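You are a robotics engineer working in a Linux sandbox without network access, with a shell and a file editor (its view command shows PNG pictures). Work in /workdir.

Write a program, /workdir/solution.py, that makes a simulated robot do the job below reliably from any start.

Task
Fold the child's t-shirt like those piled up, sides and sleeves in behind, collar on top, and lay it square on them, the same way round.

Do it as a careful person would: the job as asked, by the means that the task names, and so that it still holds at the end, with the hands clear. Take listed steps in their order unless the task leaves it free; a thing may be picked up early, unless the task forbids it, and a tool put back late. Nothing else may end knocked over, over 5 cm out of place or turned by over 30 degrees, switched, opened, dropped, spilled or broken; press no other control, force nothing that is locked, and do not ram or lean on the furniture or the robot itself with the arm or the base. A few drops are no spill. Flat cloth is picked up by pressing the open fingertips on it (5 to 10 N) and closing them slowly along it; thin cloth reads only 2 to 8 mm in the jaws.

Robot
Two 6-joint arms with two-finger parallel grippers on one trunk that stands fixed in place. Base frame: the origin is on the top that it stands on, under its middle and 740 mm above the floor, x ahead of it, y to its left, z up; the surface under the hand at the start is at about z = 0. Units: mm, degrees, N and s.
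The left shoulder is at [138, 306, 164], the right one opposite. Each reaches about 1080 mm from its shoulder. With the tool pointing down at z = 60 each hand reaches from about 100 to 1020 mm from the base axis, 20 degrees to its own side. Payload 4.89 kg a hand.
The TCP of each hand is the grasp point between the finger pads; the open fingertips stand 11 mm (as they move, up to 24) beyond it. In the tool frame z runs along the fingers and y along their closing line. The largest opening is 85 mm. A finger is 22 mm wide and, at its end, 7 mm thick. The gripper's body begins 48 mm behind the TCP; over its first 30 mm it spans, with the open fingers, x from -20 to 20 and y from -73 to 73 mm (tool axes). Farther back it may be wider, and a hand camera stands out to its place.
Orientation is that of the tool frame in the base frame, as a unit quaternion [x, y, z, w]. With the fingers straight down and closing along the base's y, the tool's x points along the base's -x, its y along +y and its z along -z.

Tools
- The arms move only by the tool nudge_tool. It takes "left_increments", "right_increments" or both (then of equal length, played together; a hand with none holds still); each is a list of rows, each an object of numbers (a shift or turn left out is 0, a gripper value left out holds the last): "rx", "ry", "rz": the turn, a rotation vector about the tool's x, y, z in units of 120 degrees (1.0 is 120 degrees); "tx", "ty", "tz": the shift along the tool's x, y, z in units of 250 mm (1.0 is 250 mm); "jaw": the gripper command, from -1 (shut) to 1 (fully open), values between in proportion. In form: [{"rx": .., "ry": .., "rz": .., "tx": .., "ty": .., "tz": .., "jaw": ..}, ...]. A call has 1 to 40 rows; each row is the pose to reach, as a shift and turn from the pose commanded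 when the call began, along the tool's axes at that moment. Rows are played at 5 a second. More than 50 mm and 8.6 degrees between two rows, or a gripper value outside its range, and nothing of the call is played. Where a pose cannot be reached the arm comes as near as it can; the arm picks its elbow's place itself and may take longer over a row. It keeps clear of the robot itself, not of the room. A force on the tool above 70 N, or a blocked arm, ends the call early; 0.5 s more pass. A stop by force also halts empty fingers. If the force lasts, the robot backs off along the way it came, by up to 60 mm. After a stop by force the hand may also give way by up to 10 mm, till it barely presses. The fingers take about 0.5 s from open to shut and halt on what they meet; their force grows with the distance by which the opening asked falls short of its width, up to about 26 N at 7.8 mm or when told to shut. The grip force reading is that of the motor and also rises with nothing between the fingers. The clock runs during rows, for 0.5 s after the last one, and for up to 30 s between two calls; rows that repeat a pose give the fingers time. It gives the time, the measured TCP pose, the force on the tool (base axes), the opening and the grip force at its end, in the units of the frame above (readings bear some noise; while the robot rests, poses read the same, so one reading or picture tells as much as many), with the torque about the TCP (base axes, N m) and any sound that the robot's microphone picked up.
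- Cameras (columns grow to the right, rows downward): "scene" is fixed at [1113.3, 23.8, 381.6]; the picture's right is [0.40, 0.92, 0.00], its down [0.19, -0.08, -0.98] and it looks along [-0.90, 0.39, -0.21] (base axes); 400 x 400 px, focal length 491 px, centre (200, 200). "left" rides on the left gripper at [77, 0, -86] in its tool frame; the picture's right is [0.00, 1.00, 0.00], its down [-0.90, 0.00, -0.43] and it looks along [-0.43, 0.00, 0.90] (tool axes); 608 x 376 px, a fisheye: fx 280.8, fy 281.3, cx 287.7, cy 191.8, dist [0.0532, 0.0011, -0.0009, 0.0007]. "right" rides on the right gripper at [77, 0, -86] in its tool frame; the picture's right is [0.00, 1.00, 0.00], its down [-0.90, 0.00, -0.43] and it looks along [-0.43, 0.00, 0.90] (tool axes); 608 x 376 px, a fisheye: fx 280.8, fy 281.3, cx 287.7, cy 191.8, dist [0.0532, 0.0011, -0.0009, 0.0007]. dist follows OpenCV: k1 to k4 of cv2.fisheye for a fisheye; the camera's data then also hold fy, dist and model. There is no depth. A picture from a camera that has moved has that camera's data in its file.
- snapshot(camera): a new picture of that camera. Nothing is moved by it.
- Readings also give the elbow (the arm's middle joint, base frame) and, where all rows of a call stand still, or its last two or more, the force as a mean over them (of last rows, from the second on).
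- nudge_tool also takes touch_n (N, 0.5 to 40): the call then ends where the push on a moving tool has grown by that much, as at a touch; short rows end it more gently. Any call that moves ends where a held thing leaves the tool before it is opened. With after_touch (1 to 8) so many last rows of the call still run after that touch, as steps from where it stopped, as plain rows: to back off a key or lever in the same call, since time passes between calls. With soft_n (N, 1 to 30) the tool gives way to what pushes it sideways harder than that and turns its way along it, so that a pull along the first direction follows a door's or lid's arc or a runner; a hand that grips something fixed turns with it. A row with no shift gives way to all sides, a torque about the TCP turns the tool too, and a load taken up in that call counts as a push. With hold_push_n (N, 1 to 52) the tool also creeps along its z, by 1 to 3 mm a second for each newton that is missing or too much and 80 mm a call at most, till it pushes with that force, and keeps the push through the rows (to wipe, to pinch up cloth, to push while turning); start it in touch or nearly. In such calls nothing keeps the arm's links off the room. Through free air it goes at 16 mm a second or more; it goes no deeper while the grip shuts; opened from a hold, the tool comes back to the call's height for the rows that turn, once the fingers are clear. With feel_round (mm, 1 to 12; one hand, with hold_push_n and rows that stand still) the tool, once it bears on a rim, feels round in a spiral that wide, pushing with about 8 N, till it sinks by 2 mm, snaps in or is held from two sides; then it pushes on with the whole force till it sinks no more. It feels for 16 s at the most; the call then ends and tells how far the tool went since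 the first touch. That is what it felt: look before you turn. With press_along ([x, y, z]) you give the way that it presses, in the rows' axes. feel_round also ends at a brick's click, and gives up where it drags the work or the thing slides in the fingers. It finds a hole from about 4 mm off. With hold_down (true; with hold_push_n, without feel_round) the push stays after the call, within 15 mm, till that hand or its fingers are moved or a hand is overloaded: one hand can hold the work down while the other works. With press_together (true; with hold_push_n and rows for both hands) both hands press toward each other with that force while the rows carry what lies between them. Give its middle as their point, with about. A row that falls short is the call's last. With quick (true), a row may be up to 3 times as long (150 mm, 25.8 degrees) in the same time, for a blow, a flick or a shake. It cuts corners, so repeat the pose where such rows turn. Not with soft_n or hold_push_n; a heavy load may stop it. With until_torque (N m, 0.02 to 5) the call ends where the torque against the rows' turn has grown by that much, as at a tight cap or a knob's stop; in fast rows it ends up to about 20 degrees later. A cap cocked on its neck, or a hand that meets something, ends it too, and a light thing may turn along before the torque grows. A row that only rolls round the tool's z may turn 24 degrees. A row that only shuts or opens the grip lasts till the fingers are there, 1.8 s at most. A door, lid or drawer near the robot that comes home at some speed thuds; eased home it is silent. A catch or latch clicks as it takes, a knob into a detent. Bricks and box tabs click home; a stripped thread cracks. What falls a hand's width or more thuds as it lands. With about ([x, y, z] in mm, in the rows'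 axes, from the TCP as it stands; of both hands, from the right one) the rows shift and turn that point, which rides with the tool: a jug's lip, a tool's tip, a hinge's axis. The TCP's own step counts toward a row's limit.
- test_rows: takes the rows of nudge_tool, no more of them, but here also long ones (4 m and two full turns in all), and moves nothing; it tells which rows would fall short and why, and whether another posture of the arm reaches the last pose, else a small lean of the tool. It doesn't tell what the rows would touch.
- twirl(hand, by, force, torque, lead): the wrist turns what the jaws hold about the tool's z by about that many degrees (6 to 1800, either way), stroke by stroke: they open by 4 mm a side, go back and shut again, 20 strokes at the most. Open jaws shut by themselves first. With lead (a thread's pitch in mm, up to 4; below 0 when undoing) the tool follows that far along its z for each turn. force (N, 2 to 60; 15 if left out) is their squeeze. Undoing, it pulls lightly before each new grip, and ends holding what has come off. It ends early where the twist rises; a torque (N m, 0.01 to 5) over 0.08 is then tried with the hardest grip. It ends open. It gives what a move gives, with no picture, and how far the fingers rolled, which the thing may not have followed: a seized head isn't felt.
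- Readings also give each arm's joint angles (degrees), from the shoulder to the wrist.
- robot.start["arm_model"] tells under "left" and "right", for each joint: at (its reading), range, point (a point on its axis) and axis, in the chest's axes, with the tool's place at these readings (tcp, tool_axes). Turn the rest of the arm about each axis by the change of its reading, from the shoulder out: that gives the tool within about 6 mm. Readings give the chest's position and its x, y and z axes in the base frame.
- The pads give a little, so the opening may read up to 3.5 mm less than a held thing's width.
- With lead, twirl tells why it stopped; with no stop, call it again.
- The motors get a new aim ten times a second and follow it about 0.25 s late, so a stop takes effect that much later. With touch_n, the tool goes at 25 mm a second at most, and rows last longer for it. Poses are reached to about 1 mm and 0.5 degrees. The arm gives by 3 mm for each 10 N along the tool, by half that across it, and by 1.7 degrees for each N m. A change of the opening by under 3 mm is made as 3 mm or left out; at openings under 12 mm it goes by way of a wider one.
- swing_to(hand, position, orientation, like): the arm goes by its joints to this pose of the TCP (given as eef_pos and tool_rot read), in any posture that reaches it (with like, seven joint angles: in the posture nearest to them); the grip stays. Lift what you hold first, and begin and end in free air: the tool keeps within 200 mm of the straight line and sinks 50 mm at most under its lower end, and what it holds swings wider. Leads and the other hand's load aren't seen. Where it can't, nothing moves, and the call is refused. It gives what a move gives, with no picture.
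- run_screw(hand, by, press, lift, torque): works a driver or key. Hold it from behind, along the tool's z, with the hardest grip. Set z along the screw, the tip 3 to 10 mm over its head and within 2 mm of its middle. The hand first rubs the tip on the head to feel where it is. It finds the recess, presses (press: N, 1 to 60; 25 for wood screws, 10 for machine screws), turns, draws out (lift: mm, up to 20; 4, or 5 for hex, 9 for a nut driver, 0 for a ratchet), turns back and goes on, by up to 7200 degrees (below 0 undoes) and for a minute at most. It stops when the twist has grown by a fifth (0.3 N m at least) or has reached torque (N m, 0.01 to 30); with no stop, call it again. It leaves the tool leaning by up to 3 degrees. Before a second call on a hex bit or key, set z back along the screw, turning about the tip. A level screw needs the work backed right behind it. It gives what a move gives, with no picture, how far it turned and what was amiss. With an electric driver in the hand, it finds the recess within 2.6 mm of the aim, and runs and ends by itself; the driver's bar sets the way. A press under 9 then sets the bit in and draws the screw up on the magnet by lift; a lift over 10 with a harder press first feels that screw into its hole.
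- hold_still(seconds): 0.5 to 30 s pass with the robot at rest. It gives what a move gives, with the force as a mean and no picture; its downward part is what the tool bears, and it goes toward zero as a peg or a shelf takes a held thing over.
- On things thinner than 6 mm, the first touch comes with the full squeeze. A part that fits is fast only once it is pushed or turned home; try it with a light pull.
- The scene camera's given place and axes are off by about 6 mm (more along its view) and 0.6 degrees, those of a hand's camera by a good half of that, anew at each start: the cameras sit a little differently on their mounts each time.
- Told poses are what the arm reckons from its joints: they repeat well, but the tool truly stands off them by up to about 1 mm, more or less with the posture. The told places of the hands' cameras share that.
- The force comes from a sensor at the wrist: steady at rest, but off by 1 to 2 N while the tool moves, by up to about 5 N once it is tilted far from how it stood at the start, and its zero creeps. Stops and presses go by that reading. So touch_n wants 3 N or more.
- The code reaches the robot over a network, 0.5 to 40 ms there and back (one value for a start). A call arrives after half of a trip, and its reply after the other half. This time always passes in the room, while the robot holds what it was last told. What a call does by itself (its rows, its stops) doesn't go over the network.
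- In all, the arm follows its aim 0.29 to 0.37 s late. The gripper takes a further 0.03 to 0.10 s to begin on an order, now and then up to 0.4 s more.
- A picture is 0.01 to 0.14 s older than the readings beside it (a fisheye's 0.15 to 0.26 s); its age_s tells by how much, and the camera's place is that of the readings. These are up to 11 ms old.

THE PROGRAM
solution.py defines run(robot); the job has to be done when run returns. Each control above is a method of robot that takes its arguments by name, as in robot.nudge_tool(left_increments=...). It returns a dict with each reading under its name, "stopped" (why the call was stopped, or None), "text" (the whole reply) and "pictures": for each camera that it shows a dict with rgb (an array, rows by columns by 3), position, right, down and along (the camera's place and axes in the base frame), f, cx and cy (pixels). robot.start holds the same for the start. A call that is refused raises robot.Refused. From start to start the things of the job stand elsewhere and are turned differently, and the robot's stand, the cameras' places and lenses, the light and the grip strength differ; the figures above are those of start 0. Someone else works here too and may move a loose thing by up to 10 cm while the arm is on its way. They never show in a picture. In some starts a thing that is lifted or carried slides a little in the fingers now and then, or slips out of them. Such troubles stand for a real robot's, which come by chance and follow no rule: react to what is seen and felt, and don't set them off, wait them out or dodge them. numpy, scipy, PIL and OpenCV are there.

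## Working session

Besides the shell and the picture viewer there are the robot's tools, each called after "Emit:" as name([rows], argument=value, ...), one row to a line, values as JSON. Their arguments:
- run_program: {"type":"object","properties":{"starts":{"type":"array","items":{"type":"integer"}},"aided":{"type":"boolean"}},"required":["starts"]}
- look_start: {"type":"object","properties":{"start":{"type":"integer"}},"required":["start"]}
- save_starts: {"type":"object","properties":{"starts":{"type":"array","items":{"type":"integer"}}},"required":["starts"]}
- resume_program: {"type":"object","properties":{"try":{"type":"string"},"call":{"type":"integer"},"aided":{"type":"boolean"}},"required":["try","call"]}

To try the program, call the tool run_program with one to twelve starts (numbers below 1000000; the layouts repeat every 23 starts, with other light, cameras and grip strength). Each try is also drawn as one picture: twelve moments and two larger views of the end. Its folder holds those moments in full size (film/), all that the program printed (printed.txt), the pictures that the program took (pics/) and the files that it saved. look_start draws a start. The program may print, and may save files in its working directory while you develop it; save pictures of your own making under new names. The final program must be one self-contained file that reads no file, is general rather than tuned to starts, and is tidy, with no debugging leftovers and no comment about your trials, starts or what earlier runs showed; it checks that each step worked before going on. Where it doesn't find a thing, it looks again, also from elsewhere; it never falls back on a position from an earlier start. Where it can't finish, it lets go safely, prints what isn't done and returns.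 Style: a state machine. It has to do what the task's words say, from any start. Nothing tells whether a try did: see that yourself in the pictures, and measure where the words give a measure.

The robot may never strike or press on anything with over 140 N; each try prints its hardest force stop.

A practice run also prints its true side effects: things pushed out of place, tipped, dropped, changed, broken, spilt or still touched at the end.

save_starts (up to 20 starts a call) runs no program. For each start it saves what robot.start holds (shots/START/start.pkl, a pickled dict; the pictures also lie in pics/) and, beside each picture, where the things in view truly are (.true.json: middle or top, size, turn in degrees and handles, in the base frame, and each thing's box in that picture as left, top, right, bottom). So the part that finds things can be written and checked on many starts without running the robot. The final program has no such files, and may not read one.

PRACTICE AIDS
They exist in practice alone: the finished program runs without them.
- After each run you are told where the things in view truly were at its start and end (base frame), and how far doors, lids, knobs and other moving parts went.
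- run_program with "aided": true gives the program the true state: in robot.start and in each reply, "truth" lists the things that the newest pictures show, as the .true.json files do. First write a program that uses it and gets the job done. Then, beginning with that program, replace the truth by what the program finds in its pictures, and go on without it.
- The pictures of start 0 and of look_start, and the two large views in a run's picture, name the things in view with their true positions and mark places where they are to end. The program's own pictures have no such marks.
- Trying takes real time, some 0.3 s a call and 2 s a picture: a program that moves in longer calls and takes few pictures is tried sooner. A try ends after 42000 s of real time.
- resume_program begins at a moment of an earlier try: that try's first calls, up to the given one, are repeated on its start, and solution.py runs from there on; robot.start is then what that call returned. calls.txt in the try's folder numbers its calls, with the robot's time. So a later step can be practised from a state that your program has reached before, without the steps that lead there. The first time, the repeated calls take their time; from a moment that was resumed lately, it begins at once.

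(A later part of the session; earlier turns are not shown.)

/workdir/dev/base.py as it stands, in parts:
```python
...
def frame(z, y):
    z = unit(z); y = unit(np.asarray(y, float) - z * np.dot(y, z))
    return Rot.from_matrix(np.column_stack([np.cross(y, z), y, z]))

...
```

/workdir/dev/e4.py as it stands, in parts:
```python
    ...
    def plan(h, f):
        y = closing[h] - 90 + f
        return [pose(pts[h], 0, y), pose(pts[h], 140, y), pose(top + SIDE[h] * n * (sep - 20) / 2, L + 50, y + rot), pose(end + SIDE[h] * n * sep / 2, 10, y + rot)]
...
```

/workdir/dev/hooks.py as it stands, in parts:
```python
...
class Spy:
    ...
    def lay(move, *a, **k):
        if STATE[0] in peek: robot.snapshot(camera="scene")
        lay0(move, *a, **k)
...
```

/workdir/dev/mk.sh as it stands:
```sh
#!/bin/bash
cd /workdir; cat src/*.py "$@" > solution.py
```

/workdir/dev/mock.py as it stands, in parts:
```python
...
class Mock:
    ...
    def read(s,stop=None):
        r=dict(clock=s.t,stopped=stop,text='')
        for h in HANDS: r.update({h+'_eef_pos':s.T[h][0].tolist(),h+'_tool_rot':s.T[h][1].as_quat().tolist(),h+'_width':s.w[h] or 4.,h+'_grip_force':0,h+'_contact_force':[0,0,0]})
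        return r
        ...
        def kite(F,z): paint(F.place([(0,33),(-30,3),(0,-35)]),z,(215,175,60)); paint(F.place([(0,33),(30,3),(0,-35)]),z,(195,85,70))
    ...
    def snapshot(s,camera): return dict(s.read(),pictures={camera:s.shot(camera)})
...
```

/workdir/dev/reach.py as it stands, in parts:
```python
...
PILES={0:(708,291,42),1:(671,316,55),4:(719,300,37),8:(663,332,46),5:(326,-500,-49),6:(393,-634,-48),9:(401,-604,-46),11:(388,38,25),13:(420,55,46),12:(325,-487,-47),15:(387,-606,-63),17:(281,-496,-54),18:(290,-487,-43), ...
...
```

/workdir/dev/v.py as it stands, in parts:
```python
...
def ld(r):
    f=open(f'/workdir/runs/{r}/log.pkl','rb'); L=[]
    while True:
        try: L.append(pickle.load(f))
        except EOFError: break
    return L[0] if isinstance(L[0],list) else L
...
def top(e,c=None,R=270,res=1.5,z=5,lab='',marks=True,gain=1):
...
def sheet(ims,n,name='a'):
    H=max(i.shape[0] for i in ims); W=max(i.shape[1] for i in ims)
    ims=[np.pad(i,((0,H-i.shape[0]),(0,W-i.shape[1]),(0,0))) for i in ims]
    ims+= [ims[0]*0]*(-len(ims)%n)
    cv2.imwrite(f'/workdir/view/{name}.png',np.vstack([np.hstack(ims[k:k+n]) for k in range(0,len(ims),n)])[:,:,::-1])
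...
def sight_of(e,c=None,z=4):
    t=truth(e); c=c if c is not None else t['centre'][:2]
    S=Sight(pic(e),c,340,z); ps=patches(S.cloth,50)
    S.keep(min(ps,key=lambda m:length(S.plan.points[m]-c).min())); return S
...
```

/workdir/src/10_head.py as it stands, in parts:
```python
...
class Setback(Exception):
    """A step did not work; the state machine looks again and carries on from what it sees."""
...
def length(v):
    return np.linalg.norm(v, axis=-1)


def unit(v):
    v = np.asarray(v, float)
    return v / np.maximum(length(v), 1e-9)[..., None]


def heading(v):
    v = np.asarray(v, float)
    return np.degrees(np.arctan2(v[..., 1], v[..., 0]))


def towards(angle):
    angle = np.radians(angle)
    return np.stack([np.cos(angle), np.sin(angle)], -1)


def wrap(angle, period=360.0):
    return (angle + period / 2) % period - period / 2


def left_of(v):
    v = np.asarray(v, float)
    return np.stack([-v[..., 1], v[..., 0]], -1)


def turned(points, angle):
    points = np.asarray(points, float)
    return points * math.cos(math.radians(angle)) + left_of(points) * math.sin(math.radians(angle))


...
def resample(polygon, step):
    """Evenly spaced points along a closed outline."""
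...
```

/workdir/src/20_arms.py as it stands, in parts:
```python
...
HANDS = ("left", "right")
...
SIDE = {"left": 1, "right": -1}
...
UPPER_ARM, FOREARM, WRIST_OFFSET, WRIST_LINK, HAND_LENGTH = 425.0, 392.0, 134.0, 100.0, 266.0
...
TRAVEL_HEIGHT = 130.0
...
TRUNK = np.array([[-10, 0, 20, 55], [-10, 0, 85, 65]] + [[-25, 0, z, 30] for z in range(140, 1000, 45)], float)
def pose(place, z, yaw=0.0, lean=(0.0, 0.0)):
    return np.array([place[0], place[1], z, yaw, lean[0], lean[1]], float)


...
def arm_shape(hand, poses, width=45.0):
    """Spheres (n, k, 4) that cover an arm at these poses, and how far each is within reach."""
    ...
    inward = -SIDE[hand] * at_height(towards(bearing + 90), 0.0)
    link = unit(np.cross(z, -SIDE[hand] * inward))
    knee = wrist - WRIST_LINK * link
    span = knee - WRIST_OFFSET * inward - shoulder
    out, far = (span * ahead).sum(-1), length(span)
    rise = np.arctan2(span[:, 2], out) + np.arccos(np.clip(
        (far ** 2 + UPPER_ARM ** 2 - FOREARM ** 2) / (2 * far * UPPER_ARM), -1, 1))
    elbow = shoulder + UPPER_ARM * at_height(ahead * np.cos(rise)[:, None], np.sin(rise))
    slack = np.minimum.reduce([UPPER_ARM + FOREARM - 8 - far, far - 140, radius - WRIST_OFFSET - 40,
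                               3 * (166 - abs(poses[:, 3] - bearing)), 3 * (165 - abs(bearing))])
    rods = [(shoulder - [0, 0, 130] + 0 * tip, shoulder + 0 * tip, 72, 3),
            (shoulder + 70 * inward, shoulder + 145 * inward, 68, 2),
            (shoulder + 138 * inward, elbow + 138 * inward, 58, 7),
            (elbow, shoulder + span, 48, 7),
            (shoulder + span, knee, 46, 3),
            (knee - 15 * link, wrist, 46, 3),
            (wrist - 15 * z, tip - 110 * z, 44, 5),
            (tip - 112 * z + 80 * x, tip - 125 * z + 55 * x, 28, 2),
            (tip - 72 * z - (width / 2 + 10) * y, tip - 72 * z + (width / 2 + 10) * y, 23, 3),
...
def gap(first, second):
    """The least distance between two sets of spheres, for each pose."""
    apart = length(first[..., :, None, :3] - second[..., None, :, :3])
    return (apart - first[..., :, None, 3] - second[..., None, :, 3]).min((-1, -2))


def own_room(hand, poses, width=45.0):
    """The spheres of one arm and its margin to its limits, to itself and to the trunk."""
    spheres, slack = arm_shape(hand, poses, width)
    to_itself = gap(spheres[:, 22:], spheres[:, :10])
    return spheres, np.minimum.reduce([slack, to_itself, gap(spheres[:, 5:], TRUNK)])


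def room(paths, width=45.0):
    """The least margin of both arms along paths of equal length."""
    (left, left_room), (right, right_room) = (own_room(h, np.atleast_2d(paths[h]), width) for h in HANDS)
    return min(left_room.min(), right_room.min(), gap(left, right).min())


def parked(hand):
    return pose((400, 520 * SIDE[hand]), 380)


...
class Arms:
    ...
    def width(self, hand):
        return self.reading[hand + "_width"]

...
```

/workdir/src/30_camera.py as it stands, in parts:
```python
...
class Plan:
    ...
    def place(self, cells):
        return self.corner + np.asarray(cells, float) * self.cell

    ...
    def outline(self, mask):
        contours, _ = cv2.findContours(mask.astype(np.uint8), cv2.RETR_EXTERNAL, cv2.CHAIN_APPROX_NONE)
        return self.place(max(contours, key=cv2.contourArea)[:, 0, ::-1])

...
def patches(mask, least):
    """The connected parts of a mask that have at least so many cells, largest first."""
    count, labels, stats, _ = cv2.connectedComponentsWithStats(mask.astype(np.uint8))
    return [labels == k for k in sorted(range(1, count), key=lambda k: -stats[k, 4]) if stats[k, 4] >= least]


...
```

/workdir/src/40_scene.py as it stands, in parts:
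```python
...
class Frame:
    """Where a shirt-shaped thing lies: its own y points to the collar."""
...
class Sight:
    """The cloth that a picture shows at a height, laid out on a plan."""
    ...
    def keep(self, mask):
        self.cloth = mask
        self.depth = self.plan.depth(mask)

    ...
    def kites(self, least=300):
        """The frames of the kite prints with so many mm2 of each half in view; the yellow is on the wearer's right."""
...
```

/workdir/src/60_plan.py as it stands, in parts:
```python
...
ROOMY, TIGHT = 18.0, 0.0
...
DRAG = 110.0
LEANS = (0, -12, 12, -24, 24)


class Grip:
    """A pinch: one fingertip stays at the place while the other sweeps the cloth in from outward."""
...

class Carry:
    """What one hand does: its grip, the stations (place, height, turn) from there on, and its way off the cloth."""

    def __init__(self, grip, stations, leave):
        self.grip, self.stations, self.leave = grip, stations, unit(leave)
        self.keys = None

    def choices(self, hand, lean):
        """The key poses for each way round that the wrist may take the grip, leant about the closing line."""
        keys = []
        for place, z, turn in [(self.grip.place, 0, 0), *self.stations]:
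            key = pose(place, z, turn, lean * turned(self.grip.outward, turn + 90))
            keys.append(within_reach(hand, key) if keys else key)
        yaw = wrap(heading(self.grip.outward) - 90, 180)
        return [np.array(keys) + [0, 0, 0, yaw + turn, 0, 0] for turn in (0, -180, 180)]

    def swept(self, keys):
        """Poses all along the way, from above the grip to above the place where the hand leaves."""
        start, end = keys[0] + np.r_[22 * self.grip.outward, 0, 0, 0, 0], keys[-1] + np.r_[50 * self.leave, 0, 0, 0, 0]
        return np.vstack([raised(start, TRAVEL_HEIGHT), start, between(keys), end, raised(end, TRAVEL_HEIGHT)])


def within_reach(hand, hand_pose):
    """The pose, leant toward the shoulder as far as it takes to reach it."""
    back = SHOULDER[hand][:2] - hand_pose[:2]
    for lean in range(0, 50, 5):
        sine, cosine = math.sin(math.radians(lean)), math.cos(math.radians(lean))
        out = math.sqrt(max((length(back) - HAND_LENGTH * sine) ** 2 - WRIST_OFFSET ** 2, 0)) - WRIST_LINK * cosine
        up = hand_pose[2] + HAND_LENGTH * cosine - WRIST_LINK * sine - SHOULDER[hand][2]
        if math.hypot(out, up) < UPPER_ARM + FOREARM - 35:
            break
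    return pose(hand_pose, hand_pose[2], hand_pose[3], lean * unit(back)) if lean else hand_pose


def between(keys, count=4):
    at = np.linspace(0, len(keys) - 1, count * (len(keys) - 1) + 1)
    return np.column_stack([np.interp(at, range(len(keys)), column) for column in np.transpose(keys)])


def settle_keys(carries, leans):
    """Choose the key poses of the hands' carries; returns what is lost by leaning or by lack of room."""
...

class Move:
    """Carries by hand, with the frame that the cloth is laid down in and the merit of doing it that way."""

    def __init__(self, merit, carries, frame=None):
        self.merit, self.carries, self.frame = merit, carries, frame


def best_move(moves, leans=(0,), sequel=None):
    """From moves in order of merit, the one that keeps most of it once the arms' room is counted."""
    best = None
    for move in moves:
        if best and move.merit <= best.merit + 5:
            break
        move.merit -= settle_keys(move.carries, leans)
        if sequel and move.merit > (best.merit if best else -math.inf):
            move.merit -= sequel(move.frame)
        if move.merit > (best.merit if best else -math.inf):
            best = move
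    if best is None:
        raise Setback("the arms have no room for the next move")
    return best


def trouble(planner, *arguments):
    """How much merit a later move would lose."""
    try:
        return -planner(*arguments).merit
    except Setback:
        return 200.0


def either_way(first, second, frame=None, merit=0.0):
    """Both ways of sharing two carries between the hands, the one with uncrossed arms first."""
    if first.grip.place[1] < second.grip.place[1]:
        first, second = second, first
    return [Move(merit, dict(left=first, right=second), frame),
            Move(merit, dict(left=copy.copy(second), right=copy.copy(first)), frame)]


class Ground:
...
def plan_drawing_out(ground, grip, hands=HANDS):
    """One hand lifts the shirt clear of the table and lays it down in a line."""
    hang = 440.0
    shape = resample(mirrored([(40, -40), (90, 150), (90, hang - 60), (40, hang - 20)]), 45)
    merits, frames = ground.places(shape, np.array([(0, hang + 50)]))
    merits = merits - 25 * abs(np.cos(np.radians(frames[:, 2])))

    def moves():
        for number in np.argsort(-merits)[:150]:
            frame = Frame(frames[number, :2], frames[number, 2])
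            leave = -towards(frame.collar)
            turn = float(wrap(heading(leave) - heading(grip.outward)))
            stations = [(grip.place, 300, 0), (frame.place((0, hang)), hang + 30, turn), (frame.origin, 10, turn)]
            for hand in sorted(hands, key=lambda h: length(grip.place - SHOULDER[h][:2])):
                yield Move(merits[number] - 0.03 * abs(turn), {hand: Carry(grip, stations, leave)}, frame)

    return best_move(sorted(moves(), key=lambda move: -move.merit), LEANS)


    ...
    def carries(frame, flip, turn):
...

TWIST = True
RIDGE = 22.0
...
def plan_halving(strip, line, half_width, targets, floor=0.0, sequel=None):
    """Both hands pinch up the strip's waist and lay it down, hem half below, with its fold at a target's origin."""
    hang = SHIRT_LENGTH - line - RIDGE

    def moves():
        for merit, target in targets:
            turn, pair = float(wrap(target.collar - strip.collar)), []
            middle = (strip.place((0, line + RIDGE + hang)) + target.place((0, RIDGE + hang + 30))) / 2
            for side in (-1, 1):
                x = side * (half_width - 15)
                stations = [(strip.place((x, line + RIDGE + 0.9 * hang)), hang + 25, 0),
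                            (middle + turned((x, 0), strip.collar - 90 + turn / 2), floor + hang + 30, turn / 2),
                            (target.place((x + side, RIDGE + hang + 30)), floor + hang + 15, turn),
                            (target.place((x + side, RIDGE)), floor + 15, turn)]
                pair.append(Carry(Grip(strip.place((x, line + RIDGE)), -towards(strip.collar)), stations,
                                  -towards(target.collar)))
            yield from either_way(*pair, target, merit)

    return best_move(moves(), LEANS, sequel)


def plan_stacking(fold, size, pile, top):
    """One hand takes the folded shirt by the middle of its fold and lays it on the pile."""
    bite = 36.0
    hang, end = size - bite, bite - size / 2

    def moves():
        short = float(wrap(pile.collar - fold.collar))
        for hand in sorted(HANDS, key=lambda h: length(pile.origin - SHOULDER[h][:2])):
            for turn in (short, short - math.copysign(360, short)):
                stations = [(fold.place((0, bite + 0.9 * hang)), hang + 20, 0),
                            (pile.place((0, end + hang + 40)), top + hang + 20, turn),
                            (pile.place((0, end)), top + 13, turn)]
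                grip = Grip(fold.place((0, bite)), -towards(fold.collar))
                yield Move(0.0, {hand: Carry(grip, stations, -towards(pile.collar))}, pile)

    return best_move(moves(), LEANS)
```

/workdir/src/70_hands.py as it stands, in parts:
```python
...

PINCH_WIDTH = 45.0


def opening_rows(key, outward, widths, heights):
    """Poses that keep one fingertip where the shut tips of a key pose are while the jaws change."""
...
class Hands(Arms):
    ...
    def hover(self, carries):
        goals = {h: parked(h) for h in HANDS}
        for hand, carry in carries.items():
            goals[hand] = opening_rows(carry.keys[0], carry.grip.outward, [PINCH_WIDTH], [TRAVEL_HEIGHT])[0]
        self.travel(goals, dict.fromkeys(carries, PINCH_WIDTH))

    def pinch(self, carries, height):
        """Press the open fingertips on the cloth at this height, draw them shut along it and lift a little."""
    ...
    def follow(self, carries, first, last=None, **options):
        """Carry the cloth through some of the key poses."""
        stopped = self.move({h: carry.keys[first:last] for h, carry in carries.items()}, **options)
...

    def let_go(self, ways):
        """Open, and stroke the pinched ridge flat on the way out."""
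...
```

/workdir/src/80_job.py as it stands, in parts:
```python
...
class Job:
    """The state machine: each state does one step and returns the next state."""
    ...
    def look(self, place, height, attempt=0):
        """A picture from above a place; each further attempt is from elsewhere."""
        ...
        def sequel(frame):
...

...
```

```bash
cd /workdir; cp -r src dev/src_009; python - <<'E'
import re
p='src/20_arms.py'; s=open(p).read()
s=s.replace('''    slack = np.minimum.reduce([UPPER_ARM + FOREARM - 8 - far, far - 140, radius - WRIST_OFFSET - 40,
                               3 * (166 - abs(poses[:, 3] - bearing)), 3 * (165 - abs(bearing))])
''','''    roll = np.degrees(np.arctan2(-(link * y).sum(-1), -(link * x).sum(-1)))
    roll = poses[:, 3] - bearing + wrap(roll - poses[:, 3] + bearing)
    slack = np.minimum.reduce([UPPER_ARM + FOREARM - 5 - far, far - 140, radius - WRIST_OFFSET - 40,
                               3 * (172 - abs(roll)), 3 * (165 - abs(bearing)), 3 * (68 - length(poses[:, 4:]))])
''')
s=s.replace('''    apart = length(first[..., :, None, :3] - second[..., None, :, :3])
    return (apart - first[..., :, None, 3] - second[..., None, :, 3]).min((-1, -2))
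''','''    a, b = first[..., :3], np.swapaxes(second[..., :3], -1, -2)
    apart = np.sqrt(abs((a * a).sum(-1)[..., :, None] + (b * b).sum(-2)[..., None, :] - 2 * a @ b))
    return ((apart - second[..., None, :, 3]).min(-1) - first[..., 3]).min(-1)
''')
s=s.replace('''    """The spheres of one arm and its margin to its limits, to itself and to the trunk."""''','''    """The spheres of one arm and its margin to its limits, to itself, to the trunk and to its fingertips' level."""''')
s=s.replace('''    return spheres, np.minimum.reduce([slack, to_itself, gap(spheres[:, 5:], TRUNK)])
''','''    to_level = (spheres[:, 19:-4, 2] - spheres[:, 19:-4, 3]).min(1) - poses[:, 2] + 8
    return spheres, np.minimum.reduce([slack, to_itself, gap(spheres[:, 5:], TRUNK), to_level])
''')
open(p,'w').write(s)

p='src/60_plan.py'; s=open(p).read()
a=s.index('class Carry:'); b=s.index('class Move:')
s=s[:a]+'''class Carry:
    """What one hand does: its grip, the stations (place, height, turn) from there on, and its way off the cloth."""

    def __init__(self, grip, stations, leave):
        self.grip, self.leave = grip, unit(leave)
        yaw = wrap(heading(grip.outward) - 90, 180)
        self.keys = np.array([pose(place, z, yaw + turn) for place, z, turn in [(grip.place, 0, 0), *stations]])
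        own = np.eye(len(self.keys))
        self.blend = np.vstack([own[[0, 0]], between(own), own[[-1, -1]]])

    def swept(self, keys):
        """Poses all along the way, from above the grip to above the place where the hand leaves."""
        poses = self.blend @ keys
        poses[:2, :2] += PINCH_WIDTH / 2 * self.grip.outward
        poses[-2:, :2] += STROKE * self.leave
        poses[[0, -1], 2] = TRAVEL_HEIGHT
        return poses

    def leant(self, keys, leans):
        """The key poses with these leans; at the pinch both fingertips have to stay level."""
        across = left_of(self.grip.outward)
        return np.column_stack([keys[:, :4], np.vstack([(leans[0] @ across) * across, leans[1:]])])


def between(keys, count=4):
    at = np.linspace(0, len(keys) - 1, count * (len(keys) - 1) + 1)
    return np.column_stack([np.interp(at, range(len(keys)), column) for column in np.transpose(keys)])


def crowding(left, right):
    """How far two arms, each given as (spheres, margins), are from having ample room at each pose."""
    return sum(np.maximum(ROOMY - margin, 0) ** 2 for margin in (left[1], right[1], gap(left[0], right[0])))


def ways_round(carries):
    """The upright key poses for the ways round that the wrists may take the grips, with their crowding."""
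    options = {h: [(None, own_room(h, parked(h)[None]))] for h in HANDS}
    for hand, carry in carries.items():
        turned_keys = [carry.keys + [0, 0, 0, turn, 0, 0] for turn in (0, -180, 180)]
        options[hand] = [(keys, own_room(hand, carry.swept(keys))) for keys in turned_keys]
    ways = []
    for (left_keys, left), (right_keys, right) in itertools.product(*options.values()):
        keys = {h: k for h, k in zip(HANDS, (left_keys, right_keys)) if h in carries}
        twist = sum(abs(k[:, 3]).max() for k in keys.values())
        ways.append((math.sqrt(crowding(left, right).max()) + 0.01 * twist, keys))
    return sorted(ways, key=lambda way: way[0])


def lean_clear(carries, keys):
    """Lean the hands at their key poses till the arms have room; returns the keys and the merit lost."""
    def leant(x):
        return {h: carries[h].leant(keys[h], leans) for h, leans in zip(keys, x.reshape(len(keys), -1, 2))}

    def cost(x):
        arms, nudged = {h: own_room(h, parked(h)[None]) for h in HANDS}, {}
        for hand, path in leant(x).items():
            poses = carries[hand].swept(path)
            arms[hand], *nudged[hand] = (own_room(hand, poses + 0.2 * step) for step in (0, *np.eye(6)[4:]))
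        crowded, slopes = crowding(*arms.values()), []
        for hand, carry in carries.items():
            change = [crowding(*{**arms, hand: arm}.values()) - crowded for arm in nudged[hand]]
            slopes.append(carry.leant(keys[hand], carry.blend.T @ np.transpose(change) / 0.2)[:, 4:])
        return crowded.sum() + (weights * x * x).sum(), np.ravel(slopes) + 2 * weights * x

    weights = np.concatenate([np.repeat([0.08] + [0.01] * (len(k) - 2) + [0.02], 2) for k in keys.values()])
    paths = leant(optimize.minimize(cost, 0 * weights, jac=True, method="L-BFGS-B", options=dict(maxfun=60, ftol=1e-3)).x)
    margin = room({h: carries[h].swept(paths[h]) if h in carries else parked(h) for h in HANDS})
    pinch_lean, lean = (max(length(path[part, 4:]).max() for path in paths.values()) for part in (slice(1), slice(None)))
    if margin < TIGHT or pinch_lean > 30:
        return paths, math.inf
    return paths, 0.6 * pinch_lean + 0.3 * lean + 2 * max(ROOMY - 4 - margin, 0)


'''+s[b:]
a=s.index('def best_move('); b=s.index('def trouble(')
s=s[:a]+'''def best_move(moves, sequel=None, tries=12):
    """From moves in order of merit, the one that keeps most of it once the arms' room is counted."""
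    likely = []
    for move in moves:
        if len(likely) >= tries and move.merit < likely[tries - 1][0]:
            break
        ways = ways_round(move.carries)
        likely += [(move.merit - 0.25 * crowded, move, keys) for crowded, keys in ways[:3] if crowded < ways[0][0] + 25]
        likely.sort(key=lambda option: -option[0])
    best = -math.inf, None, None
    for number, (hope, move, keys) in enumerate(likely[:3 * tries]):
        if best[1] and (hope < best[0] + 4 or number >= tries):
            break
        keys, loss = lean_clear(move.carries, keys)
        if sequel and move.merit - loss > best[0]:
            loss += sequel(move.frame)
        if move.merit - loss > best[0]:
            best = move.merit - loss, move, keys
    if best[1] is None:
        raise Setback("the arms have no room for the next move")
    move = best[1]
    move.merit = best[0]
    for hand, carry in move.carries.items():
        carry.keys = best[2][hand]
    return move


'''+s[b:]
s=s.replace(', LEANS, sequel)',', sequel)').replace(', LEANS)',')').replace('LEANS = (0, -12, 12, -24, 24)\n','PINCH_WIDTH, STROKE = 45.0, 40.0\n').replace('TWIST = True','TWIST = False')
open(p,'w').write(s)
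p='src/70_hands.py'; s=open(p).read()
s=s.replace('PINCH_WIDTH = 45.0\n\n\n','')
open(p,'w').write(s)
E
cd dev; cat > t9.py <<'E'
from v import *
import time
from reach import PILES
# roll check
d=pickle.load(open('/workdir/shots/0/start.pkl','rb'))
for h in HANDS:
    for y in (-170,-100,0,100,170): print(h,y,arm_shape(h,pose((430,200*SIDE[h]),100,y,(10,20))[None])[1].round(), end=' ')
print()
for s,(x,y,t) in PILES.items():
    F=Frame((x,y),t+90); fold=Frame(F.place((0,-95)),F.collar); out=[]
    t0=time.time()
    for c in range(0,360,45):
        cen=np.array((420,-100)) if y>0 else np.array((420,0))
        strip=Frame(cen-190*towards(c),c)
        try:
            m=plan_halving(strip,178,88,[(0,fold)],41)
            out.append('%d:%d(%s)'%(c,m.merit,'/'.join('%d'%length(k.keys[-1,4:]) for k in m.carries.values())))
        except Setback: out.append('%d:-'%c)
    print(s,x,y,t+90,*out,'%.0fs'%(time.time()-t0),flush=True)
E
timeout 560 python t9.py
```

```text
left -170 [-1.] left -100 [137.] left 0 [137.] left 100 [137.] left 170 [13.] right -170 [-66.] right -100 [137.] right 0 [137.] right 100 [137.] right 170 [78.] 
0 708 291 132 0:- 45:-10(3/7) 90:-8(5/6) 135:-8(4/6) 180:-8(4/6) 225:-4(0/2) 270:-11(1/4) 315:- 10s
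1 671 316 145 0:- 45:-10(3/7) 90:-6(4/6) 135:-6(4/6) 180:-2(0/5) 225:-2(0/5) 270:-14(4/7) 315:-27(3/7) 6s
4 719 300 127 0:- 45:-12(4/7) 90:-9(4/6) 135:-9(4/6) 180:-9(4/6) 225:-6(0/4) 270:-11(0/3) 315:- 9s
8 663 332 136 0:- 45:-11(3/7) 90:-8(4/6) 135:-8(4/6) 180:-8(4/6) 225:-4(0/3) 270:-11(1/4) 315:- 10s
5 326 -500 41 0:-16(41/40) 45:-16(41/40) 90:-16(41/41) 135:-27(41/44) 180:-43(54/45) 225:- 270:-17(41/40) 315:-34(41/42) 9s
6 393 -634 42 0:- 45:- 90:- 135:- 180:- 225:- 270:- 315:- 16s
9 401 -604 44 0:-27(50/41) 45:-28(50/41) 90:-27(50/41) 135:-38(50/42) 180:- 225:- 270:- 315:-41(50/42) 10s
11 388 38 115 0:-7(11/12) 45:-7(10/11) 90:-5(5/5) 135:0(0/0) 180:0(0/0) 225:0(0/0) 270:-12(0/0) 315:-9(12/13) 4s
13 420 55 136 0:-7(6/11) 45:-8(15/13) 90:-5(5/5) 135:0(0/0) 180:0(0/0) 225:0(0/0) 270:-16(5/7) 315:-27(8/11) 5s
12 325 -487 43 0:-31(43/36) 45:-16(41/39) 90:-16(41/41) 135:-42(38/44) 180:-38(51/51) 225:- 270:-16(41/43) 315:-34(41/40) 11s
15 387 -606 27 0:-17(45/41) 45:-17(45/41) 90:-17(45/41) 135:-27(45/41) 180:- 225:- 270:- 315:-36(44/41) 11s
17 281 -496 36 0:- 45:- 90:- 135:- 180:- 225:- 270:- 315:- 15s
18 290 -487 47 0:-50(47/45) 45:-42(47/46) 90:-43(47/46) 135:-56(47/46) 180:- 225:-33(52/44) 270:-38(48/46) 315:-55(47/45) 14s
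19 306 -485 54 0:-20(43/37) 45:-19(42/43) 90:-16(42/43) 135:-28(44/25) 180:-37(51/39) 225:-41(51/37) 270:-22(38/47) 315:-35(42/44) 10s
20 396 -601 40 0:-23(48/42) 45:-22(48/42) 90:-22(48/41) 135:-33(48/41) 180:- 225:- 270:- 315:-35(48/41) 8s
21 382 -528 60 0:-16(40/26) 45:-16(41/26) 90:-16(41/25) 135:-27(42/16) 180:- 225:- 270:- 315:-35(41/27) 9s
22 288 -503 57 0:- 45:-26(46/44) 90:-31(46/45) 135:-33(46/45) 180:- 225:- 270:- 315:-35(47/45) 12s
```

```bash
cd /workdir; python - <<'E'
p='src/50_shirt.py'; s=open(p).read()
s+='''
class Box:
    """A folded shirt measured by its outline: the frame at the middle of its lower edge, its width and length."""

    def __init__(self, sight, kite):
        rim = resample(sight.plan.outline(sight.cloth), 3)
        normals = heading(np.roll(rim, 3, 0) - np.roll(rim, -3, 0))
        collar = kite.collar
        for window in (25, 12):
            off = wrap(normals - collar, 90)
            own = Frame(kite.origin, collar).own(rim)
            collar += off[(abs(off) < window) & (own[:, 1] < 45)].mean()
        own = Frame(kite.origin, collar).own(rim)
        flanks = own[(own[:, 1] < 45) & (own[:, 1] > own[:, 1].min() + 30), 0]
        left, right = np.median(flanks[flanks < 0]), np.median(flanks[flanks > 0])
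        bottom = np.median(own[(own[:, 1] < 0) & (own[:, 0] > left + 25) & (own[:, 0] < right - 25), 1])
        self.frame = Frame(Frame(kite.origin, collar).place(((left + right) / 2, bottom)), collar)
        self.width, self.length = right - left + 2, own[:, 1].max() - bottom + 2
        self.kite = self.frame.own(kite.origin)

'''
open(p,'w').write(s)
p='src/60_plan.py'; s=open(p).read()
a=s.index('def plan_stacking')
s=s[:a]+'''def plan_carrying(packet, targets, floor=0.0, sequel=None, bite=34.0):
    """Both hands take a folded shirt by its fold and lay it down with the fold at a target's origin."""
    fold, hang = packet.frame, packet.length - bite

    def moves():
        for merit, target in targets:
            turn, pair = float(wrap(target.collar - fold.collar)), []
            middle = (fold.place((0, bite + hang)) + target.place((0, bite + hang + 30))) / 2
            for side in (-1, 1):
                x = side * (packet.width / 2 - 18)
                stations = [(fold.place((x, bite + 0.9 * hang)), hang + 25, 0),
                            (middle + turned((x, 0), fold.collar - 90 + turn / 2), floor + hang + 30, turn / 2),
                            (target.place((x + side, bite + hang + 30)), floor + hang + 15, turn),
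                            (target.place((x + side, bite)), floor + 15, turn)]
                pair.append(Carry(Grip(fold.place((x, bite)), -towards(fold.collar)), stations,
                                  -towards(target.collar)))
            yield from either_way(*pair, target, merit)

    return best_move(moves(), sequel)

'''
open(p,'w').write(s)
E
cat > dev/x1.py <<'E'
def setup(robot):
    robot = Spy(robot); J = Job(robot); STATE[0] = "examine"
    J.pile = Frame((285, -497), 37); J.table = [(towards(-45), 700)]; J.where = np.array([385., -85.])
    return robot, J
def see_box(J, z=10., near=None):
    pic = J.look(J.where, 400)
    J.sight = S = Sight(pic, J.where, 260, z)
    S.keep(min(patches(S.cloth, 500), key=lambda m: length(S.plan.points[m] - J.where).min()))
    B = Box(S, min(S.kites(), key=lambda k: length(k.origin - J.where)))
    print("box", B.frame.origin.round(), round(B.frame.collar, 1), round(B.width), round(B.length), B.kite.round()); return B
def carry2(J, B, target, floor, h0=0.):
    m = plan_carrying(B, [(0, target)], floor)
    print(round(m.merit), {h: c.keys[:, 3:].round().tolist() for h, c in m.carries.items()})
    J.hands.hover(m.carries); J.hands.pinch(m.carries, 2.5 + h0); print([J.hands.width(h) for h in HANDS])
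    J.hands.follow(m.carries, 1, -1, shift=35); J.hands.robot.snapshot(camera="scene"); J.lay(m, -1, 25)
    J.where = target.place((0, 95))
def run(robot):
    robot, J = setup(robot)
    B = see_box(J)
    carry2(J, B, Frame((430, -30), -60), 0)
    B = see_box(J)
    carry2(J, B, Frame(J.pile.place((0, -B.length / 2 + 75)), J.pile.collar), 41)
    pic = J.look(J.where, 400); S = Sight(pic, J.where, 260, 55.)
    k = min(S.kites(), key=lambda k: length(k.origin - J.where)); print("kite", J.pile.own(k.origin), k.collar - J.pile.collar)
    F = Frame(k.origin - turned(B.kite, J.pile.collar - 90), J.pile.collar)
    goal = J.pile.place((0, -B.length / 2 + 34))
    c = Carry(Grip(F.place((0, 34)), -towards(F.collar)), [(F.place((0, 34)), 56, 0), (goal, 56, 0)], -towards(F.collar))
    c.keys[0, 2] = 41
    m = best_move([Move(0, dict(right=c), F)]); print(c.keys.round())
    J.hands.hover(m.carries); J.hands.pinch(m.carries, 3); print(J.hands.width("right"))
    J.lay(m, 1, 20)
    J.look(J.pile.origin, 400); robot.snapshot(camera="scene")
E
dev/mk.sh dev/hooks.py dev/x1.py; cd dev; python -c "
from v import *
L=ld('009_start132')
for k in (16,19):
    S=sight_of(L[k],z=10); B=Box(S,S.kites()[0]); print(B.frame.origin,B.frame.collar,B.width,B.length,B.kite,S.kites()[0].collar)
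m=plan_carrying(B,[(0,Frame((430,-30),-60))]); print(m.merit)
B.frame=m.frame; P=Frame((285,-497),37)
m=plan_carrying(B,[(0,Frame(P.place((0,-B.length/2+75)),37))],41); print(m.merit,[c.keys.round() for c in m.carries.values()])
"
```

```text
[545.06552359  53.46326299] -139.8599668184448 168.70231918914845 381.47894579790665 [-11.55257921 275.48796887] -134.77933410133858
[460.18488601 -17.77700287] -136.71453413011963 186.89547262041827 207.7681751252977 [-10.32390238  98.83848948] -136.6060793469923
-23.771545284906146
-12.978606490263184 [array([[ 512.,  -22.,    0., -150.,   -0.,   -0.],
       [ 591., -157.,  199., -150.,    0.,    0.],
       [ 508., -217.,  245., -101.,   -0.,   -0.],
       [ 406., -310.,  230.,  -53.,   -2.,   12.],
       [ 243., -433.,   56.,  -53.,   35.,   12.]]), array([[ 382.,  -97.,    0.,   30.,   -0.,   -0.],
       [ 460., -233.,  199.,   30.,    0.,    0.],
       [ 478., -365.,  245.,   79.,    0.,    0.],
       [ 498., -432.,  230.,  127.,    4.,  -10.],
       [ 335., -555.,   56.,  127.,   43.,    6.]])]
```

Emit:
resume_program(try="009_start132", call=66, aided=true)

```text
start 132: the program crashed; ended at 202 s after 17 calls; force stops 0; side effects: none; picture: runs/010_start132/film.png
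truly, at the start (base frame, mm): small t-shirt middle [515.0, -282.0, 32.0], its own corners (two of the hem, then the upper outer ends) [[448.0, -358.0, 6.0], [530.0, -322.0, 2.0], [614.0, -306.0, 3.0], [436.0, -220.0, 1.0]], the middle of its top edge [581.0, -199.0, 9.0], 23% lying open; folded t-shirt middle [285.0, -494.0, 30.0], turned -53.0 degrees; folded t-shirt middle [281.0, -496.0, 10.0], turned -54.0 degrees
truly, at the end (base frame, mm): small t-shirt middle [332.0, -455.0, 44.0], its own corners (two of the hem, then the upper outer ends) [[386.0, -382.0, 6.0], [426.0, -473.0, 2.0], [380.0, -435.0, 34.0], [368.0, -424.0, 44.0]], the middle of its top edge [385.0, -392.0, 20.0], 29% lying open; folded t-shirt middle [285.0, -494.0, 30.0], turned -53.0 degrees; folded t-shirt middle [281.0, -496.0, 10.0], turned -54.0 degrees
box [463. -16.] -136.7 186 208 [-11.  99.]
-8 {'left': [[-47.0, -3.0, 3.0], [-47.0, -4.0, 3.0], [-8.0, -11.0, 4.0], [30.0, -16.0, 1.0], [30.0, -8.0, -6.0]], 'right': [[-47.0, 3.0, -4.0], [-47.0, 4.0, -4.0], [-8.0, 11.0, -2.0], [30.0, 15.0, 2.0], [30.0, 9.0, 6.0]]}
[7.2, 6.1]
box [433. -36.] -58.7 192 200 [-8. 95.]
-13 {'left': [[-149.0, -0.0, -0.0], [-149.0, 0.0, 0.0], [-101.0, -0.0, -0.0], [-53.0, -4.0, 11.0], [-53.0, 35.0, 11.0]], 'right': [[31.0, -0.0, -0.0], [31.0, 0.0, 0.0], [79.0, 0.0, 0.0], [127.0, 6.0, -10.0], [127.0, 43.0, 6.0]]}
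[6.1, 6.4]
Traceback (most recent call last):
  File "solution.py", line 1373, in run
    pic = J.look(J.where, 400); S = Sight(pic, J.where, 260, 55.)
  File "solution.py", line 1020, in look
    self.hands.travel(goals, {hand: OPEN})
    ~~~~~~~~~~~~~~~~~^^^^^^^^^^^^^^^^^^^^^
  File "solution.py", line 276, in travel
    self.move(keys, jaws)
    ~~~~~~~~~^^^^^^^^^^^^
  File "solution.py", line 248, in move
    raise Setback(stopped)
<run_path>.Setback: the left hand fell short
```

```bash
cd /workdir; cut -c1-260 runs/010_start132/dev.txt; ls runs/010_start132 runs/010_start132/film
```

```text
1 t=158.4 real=1453 rows=2 |l [400, 520, 404] w30.1 g0 F[0.0, -0.2, 0.0] |r [374, -85, 423] w85.1 g0 F[0.1, -0.4, -0.3] 
2 snap#0 right ([[370.0, -170.0, 8.0], [300.0, -81.0, 7.0], [372.0, -114.0, 8.0], [364.0, -84.0, 22.0]], [332.0, -159.0, 2.0], 0.3, 35.0)
3 t=162.3 real=1462 rows=13 |l [398, 32, 151] w44.8 g0 F[0.3, -0.3, 0.7] |r [506, -81, 152] w45.1 g0 F[0.3, -0.8, -0.5] 
4 t=165.7 real=1519 rows=14 |l [382, 17, 38] w7.2 g16 F[0.3, -0.7, 0.4] |r [490, -96, 38] w6.1 g13 F[0.2, -0.3, -0.6] 
5 t=170.3 real=1593 rows=19 |l [473, -274, 210] w6.7 g14 F[1.2, 0.4, 0.2] |r [620, -197, 211] w4.8 g38 F[-0.7, -0.7, -0.3] 
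6 snap#1 scene ([[569.0, -210.0, 20.0], [498.0, -253.0, 22.0], [545.0, -221.0, 71.0], [538.0, -247.0, 88.0]], [575.0, -243.0, 21.0], 0.11, 208.0)
7 t=173.3 real=1644 rows=11 |l [374, -100, 38] w6.7 g14 F[0.7, -0.1, 0.8] |r [516, -19, 38] w4.8 g38 F[-0.4, -1.2, 1.2] 
8 t=175.5 real=1671 rows=8 |l [347, -51, 100] w30.1 g0 F[-0.1, -0.4, 0.1] |r [488, 28, 100] w29.6 g0 F[0.2, -0.9, -0.2] 
9 t=180.7 real=1679 rows=23 |l [400, 520, 404] w30.1 g0 F[0.0, -0.4, -0.2] |r [466, -113, 424] w85.1 g0 F[0.1, -0.2, -0.7] 
10 snap#2 right ([[559.0, -173.0, 7.0], [469.0, -212.0, 8.0], [505.0, -151.0, 7.0], [485.0, -153.0, 22.0]], [542.0, -191.0, 5.0], 0.31, 31.0)
11 t=186.8 real=1692 rows=21 |l [502, -6, 151] w44.8 g0 F[-0.5, -0.2, 0.1] |r [371, -87, 151] w45.1 g0 F[0.0, -0.5, -0.4] 
12 t=190.3 real=1742 rows=14 |l [514, -24, 37] w6.1 g11 F[-0.1, -0.5, 0.4] |r [382, -106, 38] w6.4 g16 F[0.5, -0.4, -0.6] 
13 t=195.1 real=1826 rows=21 |l [395, -306, 244] w4.8 g38 F[1.6, -2.3, 0.4] |r [498, -441, 246] w4.8 g38 F[-0.8, 1.0, -1.0] 
14 snap#3 scene ([[422.0, -359.0, 48.0], [482.0, -430.0, 53.0], [445.0, -389.0, 100.0], [449.0, -371.0, 107.0]], [451.0, -350.0, 61.0], 0.11, 244.0)
15 t=198.1 real=1905 rows=12 |l [254, -423, 76] w4.8 g38 F[1.9, -0.7, 3.9] |r [354, -552, 74] w4.8 g38 F[0.0, 1.7, 1.7] 
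16 t=200.3 real=2021 rows=8 |l [208, -456, 140] w29.6 g0 F[-0.6, -1.2, 0.3] |r [310, -586, 141] w29.6 g0 F[0.1, 0.0, 0.0] 
17 t=202.2 real=2040 rows=24 |l [218, -404, 162] w29.6 g0 F[-0.9, -0.7, 0.4] |r [312, -574, 172] w85.1 g0 F[0.3, 0.2, -0.1] 
runs/010_start132:
calls.txt
dev.txt
film
film.png
log.pkl
pics
printed.txt
solution.py

runs/010_start132/film:
00_0s.png
01_16s.png
02_34s.png
03_47s.png
04_66s.png
05_81s.png
06_99s.png
07_114s.png
08_141s.png
09_162s.png
10_190s.png
11_202s.png
```

View /workdir/runs/010_start132/film.png

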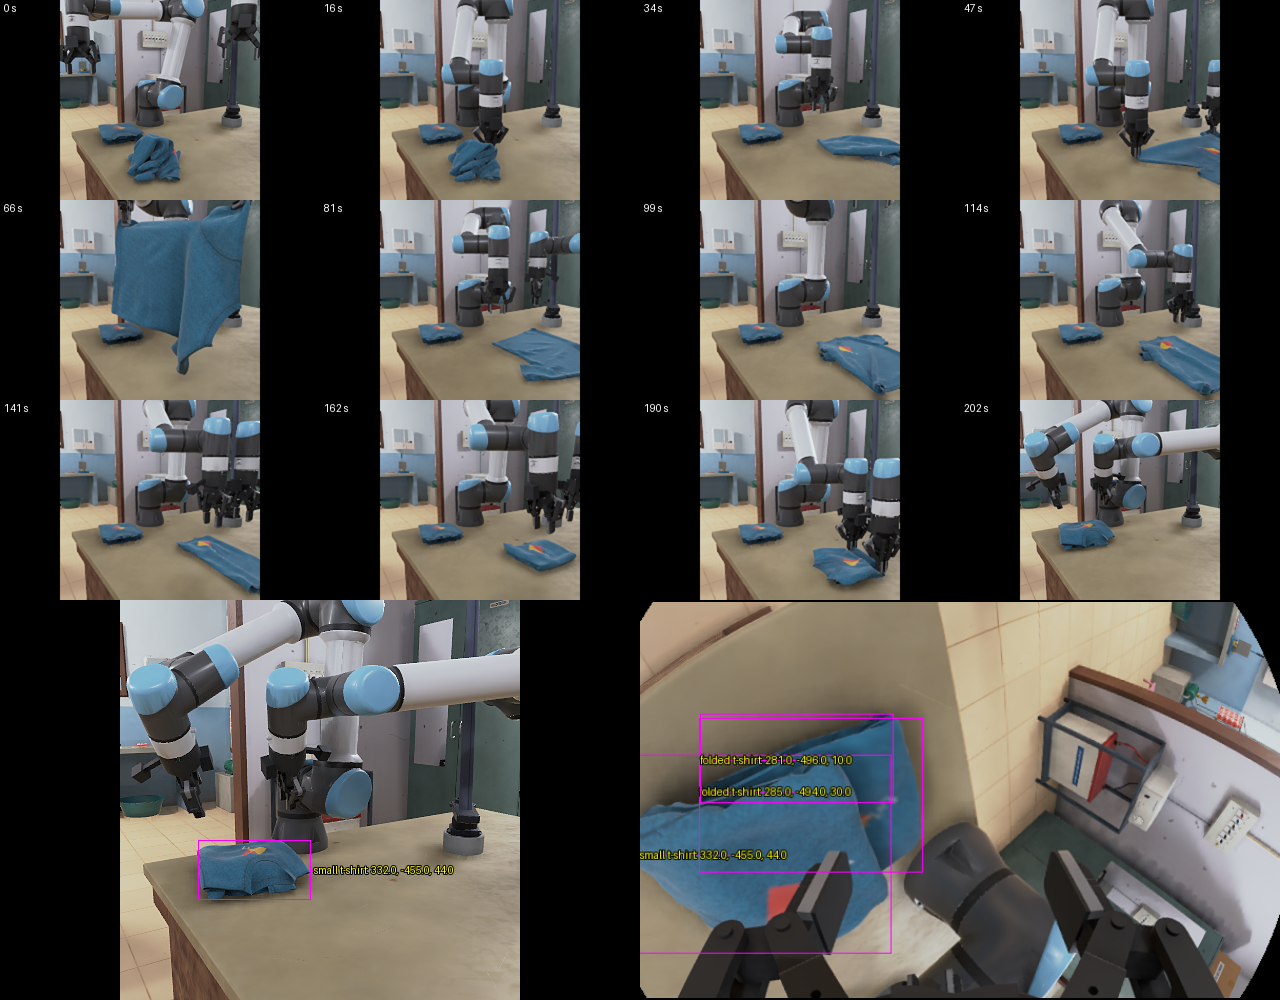

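```bash
cd /workdir; python - <<'E'
p='dev/x1.py'; s=open(p).read()
s=s.replace('''    J.where = target.place((0, 95))
''','''    J.hands.move({h: c.keys[-2:-1] for h, c in m.carries.items()})
    J.where = target.place((0, 95))
''').replace('+ 75','+ 130').replace('''    J.lay(m, 1, 20)
''','''    J.hands.follow(m.carries, 1, shift=15); robot.snapshot(camera="scene"); J.hands.let_go(dict(right=c.leave))
''')
open(p,'w').write(s)
E
dev/mk.sh dev/hooks.py dev/x1.py
```

```text
(no output)
```

Emit:
resume_program(try="009_start132", call=66, aided=true)

```text
start 132: the program ran to its end; ended at 222 s after 28 calls; force stops 0; side effects: none; picture: runs/011_start132/film.png
truly, at the start (base frame, mm): small t-shirt middle [515.0, -282.0, 32.0], its own corners (two of the hem, then the upper outer ends) [[448.0, -358.0, 6.0], [530.0, -322.0, 2.0], [614.0, -306.0, 3.0], [436.0, -220.0, 1.0]], the middle of its top edge [581.0, -199.0, 9.0], 23% lying open; folded t-shirt middle [285.0, -494.0, 30.0], turned -53.0 degrees; folded t-shirt middle [281.0, -496.0, 10.0], turned -54.0 degrees
truly, at the end (base frame, mm): small t-shirt middle [305.0, -478.0, 46.0], its own corners (two of the hem, then the upper outer ends) [[347.0, -393.0, 16.0], [405.0, -466.0, 8.0], [360.0, -456.0, 39.0], [340.0, -443.0, 49.0]], the middle of its top edge [353.0, -407.0, 30.0], 30% lying open; folded t-shirt middle [265.0, -511.0, 30.0], turned -53.0 degrees; folded t-shirt middle [281.0, -496.0, 10.0], turned -54.0 degrees
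box [462. -16.] -136.5 187 207 [-10.  99.]
-8 {'left': [[-47.0, -2.0, 3.0], [-47.0, -5.0, 3.0], [-8.0, -11.0, 4.0], [30.0, -14.0, 0.0], [30.0, -7.0, -6.0]], 'right': [[-47.0, 4.0, -4.0], [-47.0, 3.0, -4.0], [-8.0, 11.0, -3.0], [30.0, 13.0, 1.0], [30.0, 8.0, 6.0]]}
[7.2, 6.4]
box [434. -35.] -59.1 192 199 [-8. 93.]
-7 {'left': [[-149.0, -0.0, -0.0], [-149.0, 0.0, 0.0], [-101.0, 0.0, 0.0], [-53.0, 0.0, 5.0], [-53.0, 22.0, 12.0]], 'right': [[31.0, -0.0, -0.0], [31.0, 0.0, 0.0], [79.0, 0.0, 0.0], [127.0, 1.0, -5.0], [127.0, 23.0, 3.0]]}
[6.4, 6.4]
kite [-18.08964276 110.17095751] 3.537736607783728
[[ 320. -459.   41.  -53.    0.   -0.]
 [ 320. -459.   56.  -53.    0.   -0.]
 [ 233. -536.   56.  -53.    9.   -5.]]
1.9
```

```bash
cd /workdir/dev; cut -c1-260 ../runs/011_start132/dev.txt | tail -13; rm -f ../view/a.png; python -c "
from v import *
L=ld('011_start132'); ims=[]
for k,e in enumerate(L):
    if e['hand']=='scene':
        im=np.asarray(e['data']['rgb']); ims.append(cv2.resize(im[130:400,:270],(450,450),interpolation=cv2.INTER_CUBIC))
    else: ims.append(top(e,None,180,.8,10 if k<3 else 50,k,gain=1.2)[0])
sheet(ims,4)
"
```

```text
16 t=199.4 real=967 rows=11 |l [293, -390, 78] w6.1 g7 F[1.4, -1.9, 1.3] |r [392, -520, 78] w4.8 g38 F[0.2, 1.4, 0.4] 
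17 t=201.8 real=1114 rows=8 |l [248, -423, 141] w30.1 g0 F[-0.4, -0.6, 0.2] |r [348, -554, 142] w30.1 g0 F[-0.1, 0.1, -0.1] 
18 t=204.0 real=1122 rows=7 |l [440, -276, 244] w30.1 g0 F[0.2, -1.1, 0.2] |r [539, -406, 244] w30.1 g0 F[-0.1, -0.5, -0.4] 
19 t=208.4 real=1137 rows=18 |l [400, 520, 404] w30.1 g0 F[0.0, -1.1, -0.1] |r [374, -422, 424] w84.8 g0 F[0.2, -0.7, -0.7] 
20 snap#4 right ([[411.0, -341.0, 5.0], [471.0, -430.0, 4.0], [413.0, -420.0, 5.0], [401.0, -403.0, 12.0]], [432.0, -352.0, 2.0], 0.3, 64.0)
21 t=210.7 real=1150 rows=8 |l [400, 520, 404] w30.1 g0 F[-0.1, -1.4, 0.3] |r [301, -472, 192] w44.8 g0 F[0.0, -0.5, 0.1] 
22 t=214.7 real=1309 rows=14 |l [400, 520, 404] w30.1 g0 F[0.1, -1.3, 0.0] |r [318, -458, 80] w1.9 g38 F[-0.2, -0.5, -0.9] 
23 t=217.3 real=1432 rows=10 |l [400, 520, 404] w30.1 g0 F[0.2, -1.1, -0.1] |r [235, -539, 80] w1.9 g38 F[1.0, -0.1, -0.3] 
24 snap#5 scene ([[346.0, -394.0, 15.0], [405.0, -467.0, 9.0], [359.0, -456.0, 40.0], [340.0, -444.0, 49.0]], [353.0, -408.0, 30.0], 0.3, 69.0)
25 t=219.6 real=1499 rows=8 |l [400, 520, 404] w30.1 g0 F[0.1, -1.2, 0.4] |r [191, -571, 141] w30.1 g0 F[0.0, -0.3, -0.3] 
26 t=221.8 real=1506 rows=8 |l [400, 520, 404] w30.1 g0 F[0.2, -1.4, 0.0] |r [274, -496, 424] w85.1 g0 F[-0.1, -0.4, -0.4] 
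27 snap#6 right ([[347.0, -393.0, 16.0], [405.0, -466.0, 8.0], [360.0, -456.0, 39.0], [340.0, -443.0, 49.0]], [353.0, -407.0, 30.0], 0.3, 67.0)
28 snap#7 scene ([[347.0, -393.0, 16.0], [405.0, -466.0, 8.0], [360.0, -456.0, 39.0], [340.0, -443.0, 49.0]], [353.0, -407.0, 30.0], 0.3, 67.0)
```

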